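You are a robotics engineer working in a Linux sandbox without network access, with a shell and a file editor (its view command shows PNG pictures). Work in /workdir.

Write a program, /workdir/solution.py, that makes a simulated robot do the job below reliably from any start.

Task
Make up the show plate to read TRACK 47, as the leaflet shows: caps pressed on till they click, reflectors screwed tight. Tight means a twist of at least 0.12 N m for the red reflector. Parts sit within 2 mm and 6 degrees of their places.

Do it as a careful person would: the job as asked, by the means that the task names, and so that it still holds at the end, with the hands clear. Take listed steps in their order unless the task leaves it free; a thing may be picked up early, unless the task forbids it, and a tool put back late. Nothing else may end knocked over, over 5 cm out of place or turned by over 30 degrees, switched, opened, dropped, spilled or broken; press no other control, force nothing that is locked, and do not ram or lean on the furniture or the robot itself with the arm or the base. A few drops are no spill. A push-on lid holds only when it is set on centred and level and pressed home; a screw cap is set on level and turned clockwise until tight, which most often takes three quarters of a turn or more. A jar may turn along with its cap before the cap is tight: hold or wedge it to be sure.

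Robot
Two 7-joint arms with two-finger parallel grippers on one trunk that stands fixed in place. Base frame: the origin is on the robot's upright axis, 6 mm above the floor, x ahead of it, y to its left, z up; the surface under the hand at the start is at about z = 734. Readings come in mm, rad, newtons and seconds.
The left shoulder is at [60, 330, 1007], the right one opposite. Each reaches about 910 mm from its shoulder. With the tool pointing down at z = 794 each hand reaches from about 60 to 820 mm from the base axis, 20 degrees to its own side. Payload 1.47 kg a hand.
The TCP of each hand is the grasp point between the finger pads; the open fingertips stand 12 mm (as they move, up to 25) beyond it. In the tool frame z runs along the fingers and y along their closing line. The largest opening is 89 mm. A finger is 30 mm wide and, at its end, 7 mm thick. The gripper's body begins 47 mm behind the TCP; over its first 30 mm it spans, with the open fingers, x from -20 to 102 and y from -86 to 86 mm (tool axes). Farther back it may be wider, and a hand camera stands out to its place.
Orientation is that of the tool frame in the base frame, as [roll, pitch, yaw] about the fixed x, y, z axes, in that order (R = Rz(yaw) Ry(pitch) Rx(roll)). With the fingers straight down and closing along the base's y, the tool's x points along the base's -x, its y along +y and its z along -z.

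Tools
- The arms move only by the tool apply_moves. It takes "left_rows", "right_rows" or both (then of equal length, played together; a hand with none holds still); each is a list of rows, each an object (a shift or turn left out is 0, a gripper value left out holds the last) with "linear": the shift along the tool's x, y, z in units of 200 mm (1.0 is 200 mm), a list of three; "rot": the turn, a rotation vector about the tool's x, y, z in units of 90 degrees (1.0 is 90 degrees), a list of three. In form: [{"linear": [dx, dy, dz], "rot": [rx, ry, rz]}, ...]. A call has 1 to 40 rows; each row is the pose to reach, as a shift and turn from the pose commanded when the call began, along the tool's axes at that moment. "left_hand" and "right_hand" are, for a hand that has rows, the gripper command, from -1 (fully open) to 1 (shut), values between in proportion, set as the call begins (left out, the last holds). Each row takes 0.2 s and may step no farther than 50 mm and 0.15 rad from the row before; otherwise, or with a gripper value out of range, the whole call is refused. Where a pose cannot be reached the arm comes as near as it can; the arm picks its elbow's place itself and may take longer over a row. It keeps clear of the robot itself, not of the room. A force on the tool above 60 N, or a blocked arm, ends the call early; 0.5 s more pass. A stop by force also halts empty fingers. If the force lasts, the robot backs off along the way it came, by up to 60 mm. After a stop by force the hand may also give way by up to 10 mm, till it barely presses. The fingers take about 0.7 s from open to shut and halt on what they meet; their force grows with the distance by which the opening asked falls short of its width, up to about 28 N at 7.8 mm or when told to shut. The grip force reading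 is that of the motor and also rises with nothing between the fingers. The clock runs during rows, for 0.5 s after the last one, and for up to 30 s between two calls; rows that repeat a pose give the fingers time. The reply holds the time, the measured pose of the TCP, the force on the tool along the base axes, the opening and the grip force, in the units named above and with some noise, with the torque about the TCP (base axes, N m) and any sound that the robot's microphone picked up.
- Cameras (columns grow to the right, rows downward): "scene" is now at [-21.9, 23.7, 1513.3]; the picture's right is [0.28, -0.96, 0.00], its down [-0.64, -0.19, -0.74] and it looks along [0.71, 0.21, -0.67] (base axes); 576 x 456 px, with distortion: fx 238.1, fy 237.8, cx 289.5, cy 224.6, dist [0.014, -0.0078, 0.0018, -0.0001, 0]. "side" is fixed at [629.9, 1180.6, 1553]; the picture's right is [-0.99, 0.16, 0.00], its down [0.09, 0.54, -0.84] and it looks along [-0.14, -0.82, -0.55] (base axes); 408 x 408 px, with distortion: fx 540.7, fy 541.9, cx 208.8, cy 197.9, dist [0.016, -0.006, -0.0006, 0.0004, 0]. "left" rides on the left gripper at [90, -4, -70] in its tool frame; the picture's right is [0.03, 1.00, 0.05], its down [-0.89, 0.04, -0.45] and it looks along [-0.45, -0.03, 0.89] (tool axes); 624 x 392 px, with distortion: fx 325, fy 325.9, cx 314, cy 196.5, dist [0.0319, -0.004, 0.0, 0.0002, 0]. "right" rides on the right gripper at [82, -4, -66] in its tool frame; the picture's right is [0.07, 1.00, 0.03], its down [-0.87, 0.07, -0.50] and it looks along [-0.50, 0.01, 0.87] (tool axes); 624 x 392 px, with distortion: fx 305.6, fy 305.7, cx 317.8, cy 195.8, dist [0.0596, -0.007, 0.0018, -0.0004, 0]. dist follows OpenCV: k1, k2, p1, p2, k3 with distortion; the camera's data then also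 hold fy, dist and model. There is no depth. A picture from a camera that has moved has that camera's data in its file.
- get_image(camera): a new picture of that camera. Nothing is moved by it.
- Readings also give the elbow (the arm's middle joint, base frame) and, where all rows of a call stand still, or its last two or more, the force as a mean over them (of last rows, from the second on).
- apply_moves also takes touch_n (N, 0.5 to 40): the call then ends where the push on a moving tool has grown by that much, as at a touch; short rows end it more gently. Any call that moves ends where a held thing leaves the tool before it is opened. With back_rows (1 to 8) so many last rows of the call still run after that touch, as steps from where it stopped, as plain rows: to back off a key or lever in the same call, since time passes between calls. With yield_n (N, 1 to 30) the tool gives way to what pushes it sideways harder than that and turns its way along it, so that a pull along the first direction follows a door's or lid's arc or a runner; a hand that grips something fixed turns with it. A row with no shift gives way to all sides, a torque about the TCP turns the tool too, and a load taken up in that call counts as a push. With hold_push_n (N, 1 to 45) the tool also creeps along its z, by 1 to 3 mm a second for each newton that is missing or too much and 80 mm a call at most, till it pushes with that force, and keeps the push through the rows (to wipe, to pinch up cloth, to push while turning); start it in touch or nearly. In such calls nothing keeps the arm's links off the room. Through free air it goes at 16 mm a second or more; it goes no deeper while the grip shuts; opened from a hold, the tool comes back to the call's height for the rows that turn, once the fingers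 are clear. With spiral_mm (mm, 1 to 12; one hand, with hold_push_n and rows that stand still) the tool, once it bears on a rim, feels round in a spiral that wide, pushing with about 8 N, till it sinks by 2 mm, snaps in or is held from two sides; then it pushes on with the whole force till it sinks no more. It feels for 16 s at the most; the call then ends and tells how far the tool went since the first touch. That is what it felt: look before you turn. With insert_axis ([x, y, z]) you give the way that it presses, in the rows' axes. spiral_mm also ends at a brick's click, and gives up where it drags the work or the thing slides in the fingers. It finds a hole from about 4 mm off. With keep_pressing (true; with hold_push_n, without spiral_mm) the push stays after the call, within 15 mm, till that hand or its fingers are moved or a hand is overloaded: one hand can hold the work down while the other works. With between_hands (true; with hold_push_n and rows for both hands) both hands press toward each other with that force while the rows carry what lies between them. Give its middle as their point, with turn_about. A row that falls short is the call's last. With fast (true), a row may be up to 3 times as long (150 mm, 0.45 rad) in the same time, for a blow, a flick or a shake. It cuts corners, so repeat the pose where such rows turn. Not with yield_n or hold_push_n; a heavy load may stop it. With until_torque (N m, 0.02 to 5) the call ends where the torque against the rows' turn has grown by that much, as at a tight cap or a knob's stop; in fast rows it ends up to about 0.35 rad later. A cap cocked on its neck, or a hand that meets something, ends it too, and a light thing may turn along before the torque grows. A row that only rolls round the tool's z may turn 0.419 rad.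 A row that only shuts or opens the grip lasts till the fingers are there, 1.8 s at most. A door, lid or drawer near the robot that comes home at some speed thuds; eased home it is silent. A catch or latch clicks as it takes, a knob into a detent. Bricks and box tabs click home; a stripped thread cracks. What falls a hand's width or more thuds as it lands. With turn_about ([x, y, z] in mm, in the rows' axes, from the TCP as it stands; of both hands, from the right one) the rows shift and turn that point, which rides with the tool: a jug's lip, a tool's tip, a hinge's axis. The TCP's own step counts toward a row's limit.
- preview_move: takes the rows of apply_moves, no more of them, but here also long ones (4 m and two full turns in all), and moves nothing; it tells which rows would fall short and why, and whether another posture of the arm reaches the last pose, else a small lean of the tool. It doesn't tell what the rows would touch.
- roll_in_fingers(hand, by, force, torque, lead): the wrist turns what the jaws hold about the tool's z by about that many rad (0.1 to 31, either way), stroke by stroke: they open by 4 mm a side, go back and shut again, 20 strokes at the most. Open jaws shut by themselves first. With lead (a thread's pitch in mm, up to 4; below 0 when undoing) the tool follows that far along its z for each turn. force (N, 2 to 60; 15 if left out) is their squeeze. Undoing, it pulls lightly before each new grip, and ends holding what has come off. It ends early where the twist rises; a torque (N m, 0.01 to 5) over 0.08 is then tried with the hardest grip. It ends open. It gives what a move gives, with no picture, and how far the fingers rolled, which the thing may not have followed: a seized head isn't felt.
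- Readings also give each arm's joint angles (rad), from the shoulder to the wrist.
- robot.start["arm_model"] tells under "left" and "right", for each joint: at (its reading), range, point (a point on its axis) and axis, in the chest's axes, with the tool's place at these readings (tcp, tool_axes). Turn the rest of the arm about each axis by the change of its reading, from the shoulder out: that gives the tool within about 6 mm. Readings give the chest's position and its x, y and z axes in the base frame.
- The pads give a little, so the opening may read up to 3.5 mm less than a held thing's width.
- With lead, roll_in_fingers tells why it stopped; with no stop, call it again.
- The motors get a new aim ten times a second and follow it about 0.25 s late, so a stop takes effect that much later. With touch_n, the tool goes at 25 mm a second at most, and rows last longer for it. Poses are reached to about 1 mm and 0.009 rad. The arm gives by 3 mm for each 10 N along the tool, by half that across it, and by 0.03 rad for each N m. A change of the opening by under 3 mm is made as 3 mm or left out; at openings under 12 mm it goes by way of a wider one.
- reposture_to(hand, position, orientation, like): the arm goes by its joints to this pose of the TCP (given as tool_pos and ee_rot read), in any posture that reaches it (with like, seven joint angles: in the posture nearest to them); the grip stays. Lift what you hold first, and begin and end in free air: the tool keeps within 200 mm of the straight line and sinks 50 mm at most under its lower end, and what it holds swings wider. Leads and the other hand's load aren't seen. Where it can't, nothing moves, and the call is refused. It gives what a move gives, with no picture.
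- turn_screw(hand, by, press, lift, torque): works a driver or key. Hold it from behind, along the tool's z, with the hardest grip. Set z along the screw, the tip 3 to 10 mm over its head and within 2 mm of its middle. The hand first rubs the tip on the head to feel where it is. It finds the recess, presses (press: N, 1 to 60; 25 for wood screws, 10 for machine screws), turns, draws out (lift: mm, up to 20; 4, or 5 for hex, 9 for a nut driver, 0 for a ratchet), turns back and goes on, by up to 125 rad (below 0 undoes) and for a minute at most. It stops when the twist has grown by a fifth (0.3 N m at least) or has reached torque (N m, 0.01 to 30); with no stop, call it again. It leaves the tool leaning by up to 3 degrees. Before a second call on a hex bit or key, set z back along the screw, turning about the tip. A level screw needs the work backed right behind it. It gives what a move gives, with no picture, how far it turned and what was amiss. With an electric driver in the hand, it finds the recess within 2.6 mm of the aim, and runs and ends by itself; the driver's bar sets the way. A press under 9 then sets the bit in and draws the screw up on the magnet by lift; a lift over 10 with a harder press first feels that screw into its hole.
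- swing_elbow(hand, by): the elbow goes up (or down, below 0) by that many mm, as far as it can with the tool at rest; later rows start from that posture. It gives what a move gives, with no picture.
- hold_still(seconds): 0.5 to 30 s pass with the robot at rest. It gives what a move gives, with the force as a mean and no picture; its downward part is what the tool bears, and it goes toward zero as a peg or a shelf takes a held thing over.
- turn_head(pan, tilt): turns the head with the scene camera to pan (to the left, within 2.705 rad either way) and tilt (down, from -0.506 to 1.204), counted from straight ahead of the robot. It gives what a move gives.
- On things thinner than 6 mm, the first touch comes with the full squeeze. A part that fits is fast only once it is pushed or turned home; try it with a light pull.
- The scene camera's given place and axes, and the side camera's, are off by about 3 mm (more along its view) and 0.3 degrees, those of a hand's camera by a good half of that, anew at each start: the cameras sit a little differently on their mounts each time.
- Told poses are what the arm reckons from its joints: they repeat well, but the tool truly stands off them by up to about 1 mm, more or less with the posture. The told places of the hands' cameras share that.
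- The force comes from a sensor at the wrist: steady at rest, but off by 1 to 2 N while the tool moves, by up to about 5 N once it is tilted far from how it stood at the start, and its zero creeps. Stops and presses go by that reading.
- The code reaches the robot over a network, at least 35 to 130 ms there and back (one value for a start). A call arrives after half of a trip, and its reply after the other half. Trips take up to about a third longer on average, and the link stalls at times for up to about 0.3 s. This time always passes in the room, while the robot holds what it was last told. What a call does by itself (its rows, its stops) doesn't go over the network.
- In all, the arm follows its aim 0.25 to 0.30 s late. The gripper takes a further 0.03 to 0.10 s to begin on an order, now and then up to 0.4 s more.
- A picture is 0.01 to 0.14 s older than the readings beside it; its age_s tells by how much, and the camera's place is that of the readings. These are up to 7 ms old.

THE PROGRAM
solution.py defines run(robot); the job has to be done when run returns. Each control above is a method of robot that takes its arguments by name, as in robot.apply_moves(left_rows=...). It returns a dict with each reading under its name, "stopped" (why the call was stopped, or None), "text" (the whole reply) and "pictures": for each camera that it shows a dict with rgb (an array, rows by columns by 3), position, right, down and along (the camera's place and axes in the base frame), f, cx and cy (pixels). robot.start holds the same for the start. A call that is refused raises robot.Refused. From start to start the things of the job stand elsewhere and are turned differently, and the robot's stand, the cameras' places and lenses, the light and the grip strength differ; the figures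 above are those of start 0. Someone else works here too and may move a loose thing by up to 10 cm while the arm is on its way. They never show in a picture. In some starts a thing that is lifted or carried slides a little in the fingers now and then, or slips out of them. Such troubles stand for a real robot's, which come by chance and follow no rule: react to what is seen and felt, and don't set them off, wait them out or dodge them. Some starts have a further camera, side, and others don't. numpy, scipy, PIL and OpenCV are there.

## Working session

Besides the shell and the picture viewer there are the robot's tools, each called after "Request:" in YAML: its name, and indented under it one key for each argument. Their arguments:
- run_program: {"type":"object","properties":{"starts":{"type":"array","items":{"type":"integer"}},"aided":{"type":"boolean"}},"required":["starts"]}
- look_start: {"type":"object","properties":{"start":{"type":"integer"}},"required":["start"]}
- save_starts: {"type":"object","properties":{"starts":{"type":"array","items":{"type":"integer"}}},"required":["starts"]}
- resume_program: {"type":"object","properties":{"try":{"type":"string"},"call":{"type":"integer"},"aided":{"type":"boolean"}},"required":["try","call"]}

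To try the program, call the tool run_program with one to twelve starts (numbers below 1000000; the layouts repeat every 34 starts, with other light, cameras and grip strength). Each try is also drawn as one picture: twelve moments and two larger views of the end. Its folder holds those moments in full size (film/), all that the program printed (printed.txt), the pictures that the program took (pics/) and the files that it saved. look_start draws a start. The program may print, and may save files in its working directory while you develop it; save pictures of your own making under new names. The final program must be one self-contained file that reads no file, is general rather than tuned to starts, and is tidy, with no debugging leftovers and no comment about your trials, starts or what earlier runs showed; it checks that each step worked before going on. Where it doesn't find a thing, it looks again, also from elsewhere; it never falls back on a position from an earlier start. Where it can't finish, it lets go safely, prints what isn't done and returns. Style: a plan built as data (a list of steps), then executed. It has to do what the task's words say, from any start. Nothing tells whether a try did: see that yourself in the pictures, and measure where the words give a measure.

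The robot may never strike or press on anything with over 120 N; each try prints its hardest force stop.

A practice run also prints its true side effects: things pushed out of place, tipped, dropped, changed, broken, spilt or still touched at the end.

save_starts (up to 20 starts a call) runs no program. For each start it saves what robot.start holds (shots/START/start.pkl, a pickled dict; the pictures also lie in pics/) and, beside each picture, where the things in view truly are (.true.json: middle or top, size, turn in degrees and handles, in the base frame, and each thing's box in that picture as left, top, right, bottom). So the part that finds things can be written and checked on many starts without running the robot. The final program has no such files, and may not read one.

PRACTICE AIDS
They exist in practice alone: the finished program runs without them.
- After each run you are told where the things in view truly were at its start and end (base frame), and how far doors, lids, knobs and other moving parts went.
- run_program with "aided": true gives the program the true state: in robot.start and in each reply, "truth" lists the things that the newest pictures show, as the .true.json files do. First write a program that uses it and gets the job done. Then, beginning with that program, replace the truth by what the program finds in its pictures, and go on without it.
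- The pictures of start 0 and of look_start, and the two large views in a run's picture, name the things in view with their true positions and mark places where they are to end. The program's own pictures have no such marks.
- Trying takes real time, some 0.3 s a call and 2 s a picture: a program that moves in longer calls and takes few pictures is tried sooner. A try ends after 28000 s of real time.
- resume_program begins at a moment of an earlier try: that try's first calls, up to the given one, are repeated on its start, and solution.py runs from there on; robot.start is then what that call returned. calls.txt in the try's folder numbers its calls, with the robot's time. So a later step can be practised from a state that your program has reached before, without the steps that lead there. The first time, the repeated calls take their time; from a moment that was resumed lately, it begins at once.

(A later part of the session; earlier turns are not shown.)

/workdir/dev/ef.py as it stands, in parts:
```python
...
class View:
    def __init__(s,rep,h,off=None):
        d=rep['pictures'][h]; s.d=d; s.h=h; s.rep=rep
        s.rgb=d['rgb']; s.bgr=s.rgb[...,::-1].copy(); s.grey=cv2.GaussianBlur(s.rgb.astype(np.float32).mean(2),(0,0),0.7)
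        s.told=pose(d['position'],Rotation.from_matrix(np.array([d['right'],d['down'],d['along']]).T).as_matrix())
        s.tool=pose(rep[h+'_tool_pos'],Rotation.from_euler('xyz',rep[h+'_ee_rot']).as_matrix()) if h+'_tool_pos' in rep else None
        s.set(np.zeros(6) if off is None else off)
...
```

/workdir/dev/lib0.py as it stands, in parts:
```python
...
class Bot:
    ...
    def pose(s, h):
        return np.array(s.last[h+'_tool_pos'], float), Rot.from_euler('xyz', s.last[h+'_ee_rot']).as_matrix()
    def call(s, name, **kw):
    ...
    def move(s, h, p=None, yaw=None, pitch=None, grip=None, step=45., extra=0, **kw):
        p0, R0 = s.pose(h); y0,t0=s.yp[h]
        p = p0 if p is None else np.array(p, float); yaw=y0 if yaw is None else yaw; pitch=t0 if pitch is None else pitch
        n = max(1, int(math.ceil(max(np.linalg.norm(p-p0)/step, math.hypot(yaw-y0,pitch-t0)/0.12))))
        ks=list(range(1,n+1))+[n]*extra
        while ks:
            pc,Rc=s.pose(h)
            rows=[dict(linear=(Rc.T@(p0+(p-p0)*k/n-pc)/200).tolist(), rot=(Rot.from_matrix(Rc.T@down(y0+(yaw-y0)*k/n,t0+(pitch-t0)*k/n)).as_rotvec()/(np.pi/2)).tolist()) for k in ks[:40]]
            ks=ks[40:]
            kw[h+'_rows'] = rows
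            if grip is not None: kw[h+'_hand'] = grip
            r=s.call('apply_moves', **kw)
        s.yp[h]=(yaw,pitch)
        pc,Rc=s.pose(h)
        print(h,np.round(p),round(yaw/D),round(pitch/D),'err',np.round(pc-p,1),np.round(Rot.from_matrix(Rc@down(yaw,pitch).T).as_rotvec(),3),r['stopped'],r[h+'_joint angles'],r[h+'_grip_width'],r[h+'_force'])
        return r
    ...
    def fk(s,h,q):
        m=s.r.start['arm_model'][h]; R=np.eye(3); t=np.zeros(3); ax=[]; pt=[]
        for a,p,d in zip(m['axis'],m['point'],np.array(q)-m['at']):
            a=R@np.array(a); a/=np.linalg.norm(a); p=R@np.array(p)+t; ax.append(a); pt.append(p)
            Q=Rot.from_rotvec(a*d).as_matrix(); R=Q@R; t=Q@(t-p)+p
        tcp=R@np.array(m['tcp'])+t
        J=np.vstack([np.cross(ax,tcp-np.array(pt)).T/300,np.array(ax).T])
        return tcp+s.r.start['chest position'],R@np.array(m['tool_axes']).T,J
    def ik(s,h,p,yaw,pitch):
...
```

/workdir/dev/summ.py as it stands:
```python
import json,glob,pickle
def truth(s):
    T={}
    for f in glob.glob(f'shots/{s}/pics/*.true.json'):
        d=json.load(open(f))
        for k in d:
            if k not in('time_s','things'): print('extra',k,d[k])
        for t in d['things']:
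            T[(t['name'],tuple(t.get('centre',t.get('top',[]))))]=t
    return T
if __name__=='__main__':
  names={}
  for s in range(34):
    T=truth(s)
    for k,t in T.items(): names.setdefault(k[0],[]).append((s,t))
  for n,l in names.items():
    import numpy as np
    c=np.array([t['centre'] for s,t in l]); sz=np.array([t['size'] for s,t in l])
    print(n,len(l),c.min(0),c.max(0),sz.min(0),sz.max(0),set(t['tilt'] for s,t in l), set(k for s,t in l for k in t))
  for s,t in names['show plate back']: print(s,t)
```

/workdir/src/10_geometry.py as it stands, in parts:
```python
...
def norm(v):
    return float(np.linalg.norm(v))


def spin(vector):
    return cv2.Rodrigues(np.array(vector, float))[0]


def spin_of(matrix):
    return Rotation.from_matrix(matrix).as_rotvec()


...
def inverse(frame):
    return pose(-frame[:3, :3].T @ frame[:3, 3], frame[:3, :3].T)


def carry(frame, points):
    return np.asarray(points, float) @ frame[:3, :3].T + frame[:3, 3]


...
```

View /workdir/dev/m1.png

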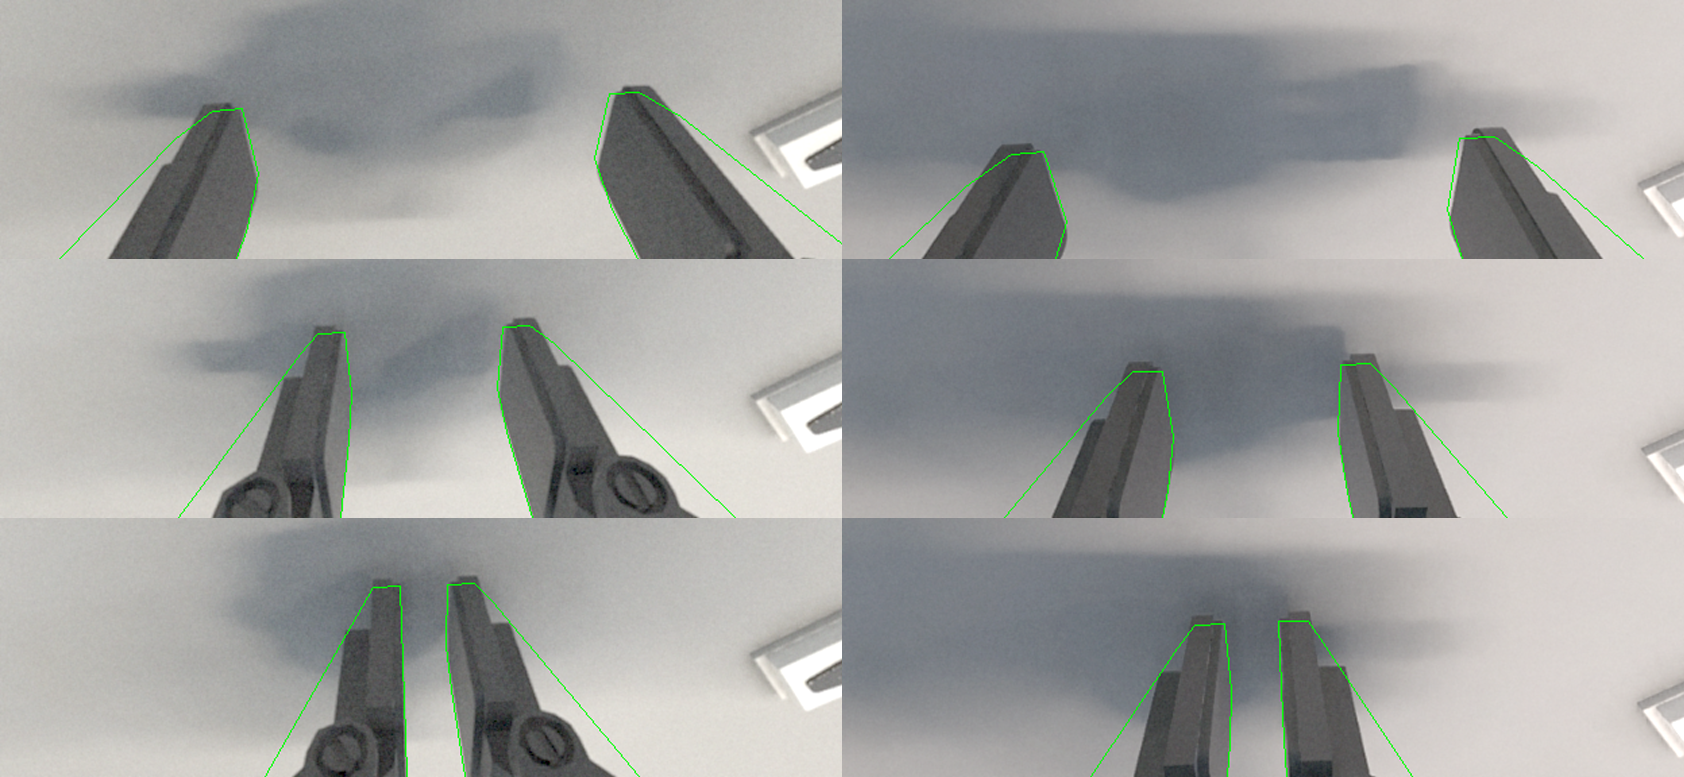

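```bash
cd /workdir
cat > dev/build.sh <<'E'
#!/bin/bash
# build.sh [main file]: solution.py from the sources, with another run() appended if given
cd /workdir
python3 - "$@" <<'P'
import glob,sys
open('solution.py','w').write('\n\n\n'.join(open(f).read().strip('\n') for f in sorted(glob.glob('src/*.py'))+sys.argv[1:])+'\n')
P
python3 -m py_compile solution.py && wc -l solution.py
E
chmod +x dev/build.sh
cat > src/20_camera.py <<'E'
# ---------------------------------------------------------------- pictures

def fingertip(opening):
    """How far the fingertips stand beyond the TCP."""
    return float(np.interp(opening, [0, 15, 31, 42, 56, 71, 89],
                           [24.1, 24.8, 24.4, 23.4, 21.4, 18.1, 12.0]))


class View:
    """One picture of a hand camera, with that camera's model."""

    def __init__(self, picture, mount, opening, offset):
        self.rgb = np.asarray(picture["rgb"], np.float32)
        self.grey = cv2.GaussianBlur(self.rgb.mean(2), (0, 0), 0.7)
        self.lens = np.array([[picture["f"], 0, picture["cx"]],
                              [0, picture.get("fy", picture["f"]), picture["cy"]], [0, 0, 1]], float)
        self.dist = np.array(picture.get("dist", np.zeros(5)), float)
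        axes = np.array([picture["right"], picture["down"], picture["along"]], float).T
        self.told = pose(picture["position"], Rotation.from_matrix(axes).as_matrix())
        self.tool = self.told @ inverse(mount)
        self.opening = opening
        self.correct(offset)
        self.open = self.without_fingers()

    def correct(self, offset):
        """Sets the camera's shift and turn from where it is told to be, in its own axes."""
        self.frame = self.told @ pose(offset[:3], spin(offset[3:]))
        self.eye = self.frame[:3, 3]

    def without_fingers(self):
        mask = np.zeros(self.grey.shape, np.uint8)
        mask[3:-3, 3:-3] = 1
        profile = [(0, -0.5), (8, -0.5), (13, 14), (0, 70), (28, 70)]
        for side in (1, -1):
            corners = [(x, side * (self.opening / 2 + out), fingertip(self.opening) - back)
                       for x in (-16, 16) for out, back in profile]
            pixels = np.round(self.project(carry(self.tool, corners))).astype(np.int32)
            cv2.fillConvexPoly(mask, cv2.convexHull(pixels), 0)
        return cv2.erode(mask, np.ones((5, 5), np.uint8))

    def project(self, points):
        local = (points - self.eye) @ self.frame[:3, :3]
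        depth = np.maximum(local[..., 2], 1e-3)
        x, y = np.clip(local[..., 0] / depth, -1.4, 1.4), np.clip(local[..., 1] / depth, -1.1, 1.1)
        k1, k2, p1, p2, k3 = self.dist
        r = x * x + y * y
        gain = 1 + r * (k1 + r * (k2 + r * k3))
        bent = np.stack([x * gain + 2 * p1 * x * y + p2 * (r + 2 * x * x),
                         y * gain + 2 * p2 * x * y + p1 * (r + 2 * y * y)], -1)
        return bent * self.lens.diagonal()[:2] + self.lens[:2, 2]

    def read(self, image, points, how=cv2.INTER_LINEAR):
        """The image's values where the points (a list or a grid of them) appear."""
        pixels = self.project(np.asarray(points, float)).astype(np.float32)
        if pixels.ndim == 2:
            return cv2.remap(image, pixels[None], None, how)[0]
        return cv2.remap(image, pixels, None, how)

    def shows(self, points):
        return self.read(self.open, points, cv2.INTER_NEAREST) > 0
E
cat > src/50_arm.py <<'E'
# ---------------------------------------------------------------- the arms

UPPER_ARM, UPPER_BEND = 297.7, 10.16 * DEG
FOREARM, FOREARM_BEND = 351.2, 12.75 * DEG
WRIST_ASIDE, WRIST_BEHIND = 76.0, 247.0
WIDEST = 88.8


class Trouble(Exception):
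    """Something didn't go as planned."""


def tool_axes(yaw, pitch=0.0, roll=0.0):
    """Fingers down and the camera looking towards yaw; pitch swings the fingertips that way."""
    return spin(UP * yaw) @ spin((0, -pitch, 0)) @ spin((roll, 0, 0)) @ np.diag([-1.0, 1.0, -1.0])


def between(start, goal, pace, turn_pace=0.12):
    """Evenly spaced poses on the straight way, without the start."""
    shift = goal[:3, 3] - start[:3, 3]
    turn = spin_of(goal[:3, :3] @ start[:3, :3].T)
    count = max(1, math.ceil(max(norm(shift) / pace, norm(turn) / turn_pace)))
    return [pose(start[:3, 3] + shift * k / count, spin(turn * k / count) @ start[:3, :3])
            for k in range(1, count + 1)]


class Arm:
    """One arm with its gripper and camera."""

    def __init__(self, robot, side):
        self.robot, self.side = robot, side
        self.sign = 1 if side == "right" else -1
        self.reply = robot.start
        self.aim = self.tool
        self.shoulder = np.add(robot.start["chest position"], robot.start["arm_model"][side]["point"][0])
        self.camera_offset = np.zeros(6)
        picture = robot.start["pictures"].get(side) or robot.get_image(camera=side)["pictures"][side]
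        self.mount = inverse(self.tool) @ View(picture, np.eye(4), WIDEST, self.camera_offset).told

    def reading(self, name):
        return np.array(self.reply[f"{self.side}_{name}"], float)

    @property
    def tool(self):
        return pose(self.reading("tool_pos"), Rotation.from_euler("xyz", self.reading("ee_rot")).as_matrix())

    @property
    def opening(self):
        return float(self.reading("grip_width"))

    def look(self):
        picture = self.robot.get_image(camera=self.side)["pictures"][self.side]
        return View(picture, self.mount, self.opening, self.camera_offset)

    def bearing(self, place):
        return math.atan2(place[1] - self.shoulder[1], place[0] - self.shoulder[0])

    def joints_for(self, tool, stretch=642.0, last_joint=2.9):
        """The joint angles for a tool pose with the elbow upright, or None if out of reach."""
        along = tool[:3, 2]
        hub = tool[:3, 3] - WRIST_BEHIND * along - self.shoulder
        forearm = np.array([hub[0], hub[1], 0.0])
        for _ in range(3):
            aside = forearm - along * (forearm @ along)
            aside /= norm(aside) + 1e-9
            wrist = hub - WRIST_ASIDE * aside
            span, out = norm(wrist), norm(wrist[:2])
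            if not 170 < span < stretch:
                return None
            upper = math.atan2(out, wrist[2]) - math.acos(
                (UPPER_ARM ** 2 + span ** 2 - FOREARM ** 2) / (2 * UPPER_ARM * span))
            lower = FOREARM_BEND + math.atan2(out - UPPER_ARM * math.sin(upper),
                                              wrist[2] - UPPER_ARM * math.cos(upper))
            ahead = np.array([wrist[0], wrist[1], 0.0]) / out
            forearm = ahead * math.sin(lower) + UP * math.cos(lower)
        under = ahead * math.cos(lower) - UP * math.sin(lower)
        twist = math.atan2(along[1] * ahead[0] - along[0] * ahead[1], along @ under)
        bend = math.acos(np.clip(forearm @ along, -1, 1))
        last = math.atan2(-aside @ tool[:3, 1], aside @ tool[:3, 0])
        if abs(last) > last_joint or abs(twist) > 1.3 or bend < 0.2:
            return None
        return np.array([self.sign * math.atan2(wrist[1], wrist[0]), upper - UPPER_BEND, 0.0,
                         lower - upper + UPPER_BEND, self.sign * twist, bend, self.sign * last])

    def reposture(self, goal):
        """Goes to a pose in free air by the joints, ending with the elbow upright."""
        joints = self.joints_for(goal)
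        like = {} if joints is None else {"like": joints.tolist()}
        self.reply = self.robot.reposture_to(
            hand=self.side, position=goal[:3, 3].tolist(),
            orientation=Rotation.from_matrix(goal[:3, :3]).as_euler("xyz").tolist(), **like)
        self.aim = goal

    def follow(self, poses, opening=None, **options):
        """Plays the poses as rows; tells why the robot stopped early, if it did."""
        if opening is not None:
            options[f"{self.side}_hand"] = float(np.clip(1 - 2 * opening / WIDEST, -1, 1))
        for first in range(0, len(poses), 40):
            batch = poses[first:first + 40]
            steps = [inverse(self.aim) @ goal for goal in batch]
            options[f"{self.side}_rows"] = [
                {"linear": (step[:3, 3] / 200).tolist(), "rot": (spin_of(step[:3, :3]) / (90 * DEG)).tolist()}
                for step in steps]
            self.reply = self.robot.apply_moves(**options)
            self.aim = batch[-1]
            if self.reply["stopped"] or "hold_push_n" in options:
                self.resume()
                break
        return self.reply["stopped"]

    def resume(self):
        """Takes up the commanded pose from the readings, after the robot has changed it itself."""
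        tool = self.tool
        turned = norm(spin_of(tool[:3, :3].T @ self.aim[:3, :3])) > 0.02
        self.aim = pose(tool[:3, 3], (tool if turned else self.aim)[:3, :3])

    def move(self, goal, pace=40.0, rest=1, **options):
        return self.follow(between(self.aim, goal, pace) + [goal] * rest, **options)
E
cat > dev/main_survey.py <<'E'
import pickle
def run(robot):
    arms=[Arm(robot,s) for s in ('left','right')]
    park={a.side:pose((330,-a.sign*400,1020),tool_axes(-a.sign*0.7)) for a in arms}
    for a in arms: a.reposture(park[a.side])
    log=[]
    for a in arms:
        for x,y in ((390,400),(540,400),(680,400),(680,240),(670,80),(540,80),(540,240),(390,240),(390,80)):
            p=(x,-a.sign*y,1010); yaw=-a.sign*max(0,0.35-a.sign*a.bearing(p))
            a.move(pose(p,tool_axes(yaw,-0.17)),rest=2)
            pic=robot.get_image(camera=a.side)['pictures'][a.side]
            log.append((a.side,pic,a.mount,a.opening))
            e=inverse(a.aim)@a.tool
            if norm(e[:3,3])>1.5: print(p,np.round(e[:3,3],1),np.round(spin_of(e[:3,:3]),3))
        a.reposture(park[a.side])
    pickle.dump(log,open('survey.pkl','wb'))
E
dev/build.sh dev/main_survey.py; cd dev; python3 - <<'E'
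import pickle,numpy as np
exec(open('../solution.py').read()); exec(open('lib0.py').read())
class R: pass
sh=set()
for s in range(68):
    d=pickle.load(open(f'../shots/{s}/start.pkl','rb')); sh.add((tuple(d['arm_model']['left']['point'][0]),round(d['chest position'][2]),tuple(sorted(d['pictures']))))
print(sh)
A=np.array([[*d['left_tool_pos'],*d['right_tool_pos'],d['pictures']['left']['f'],d['pictures']['right']['f'],*d['pictures']['left']['rgb'].shape[:2]] for d in (pickle.load(open(f'../shots/{s}/start.pkl','rb')) for s in range(68))]); print(A.min(0),A.max(0))
M=[]
for s in range(68):
    r=R(); r.start=pickle.load(open(f'../shots/{s}/start.pkl','rb'))
    for h in ('left','right'):
        a=Arm(r,h); v=View(r.start['pictures'][h],a.mount,88,np.zeros(6)); M.append([*a.mount[:3,3],*a.mount[:3,2],*v.project(carry(a.tool,[0,0,20]))])
print(np.round(np.min(M,0),2),np.round(np.max(M,0),2))
b=Bot(r)
for h in ('left','right'):
    a=Arm(r,h); T=pose((700,0,780),tool_axes(1.2,.3,-.2)); q=a.joints_for(T); print(np.round(q,2)); p,Rm,_=b.fk(h,q); print(p,spin_of(Rm.T@T[:3,:3]))
E
```

```text
270 solution.py
{((60.0, 330.0, 0.0), 1007, ('left', 'right', 'scene', 'side'))}
[ 349.6   78.1  975.4  280.6 -523.6  975.   302.1  304.4  392.   624. ] [ 597.7  614.1 1093.6  594.8   -3.  1091.9  400.4  403.1  392.   624. ]
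[ 8.2170e+01 -7.2000e+00 -7.1200e+01 -5.9000e-01 -7.0000e-02  8.1000e-01
  2.5263e+02  2.4087e+02] [ 9.5700e+01  6.2700e+00 -6.4400e+01 -4.4000e-01  7.0000e-02  9.0000e-01
  3.5773e+02  3.5438e+02]
[ 0.56  1.01  0.    1.1  -0.42  0.92 -1.18]
[ 6.99675923e+02 -2.76377023e-01  7.80045864e+02] [-6.58269874e-05  1.21240942e-04 -5.70513488e-03]
[0.47 0.86 0.   1.44 0.1  0.48 2.37]
[ 7.00075447e+02 -2.11672091e-01  7.80185377e+02] [ 1.95265986e-05  2.39778405e-04 -3.46551784e-03]
```

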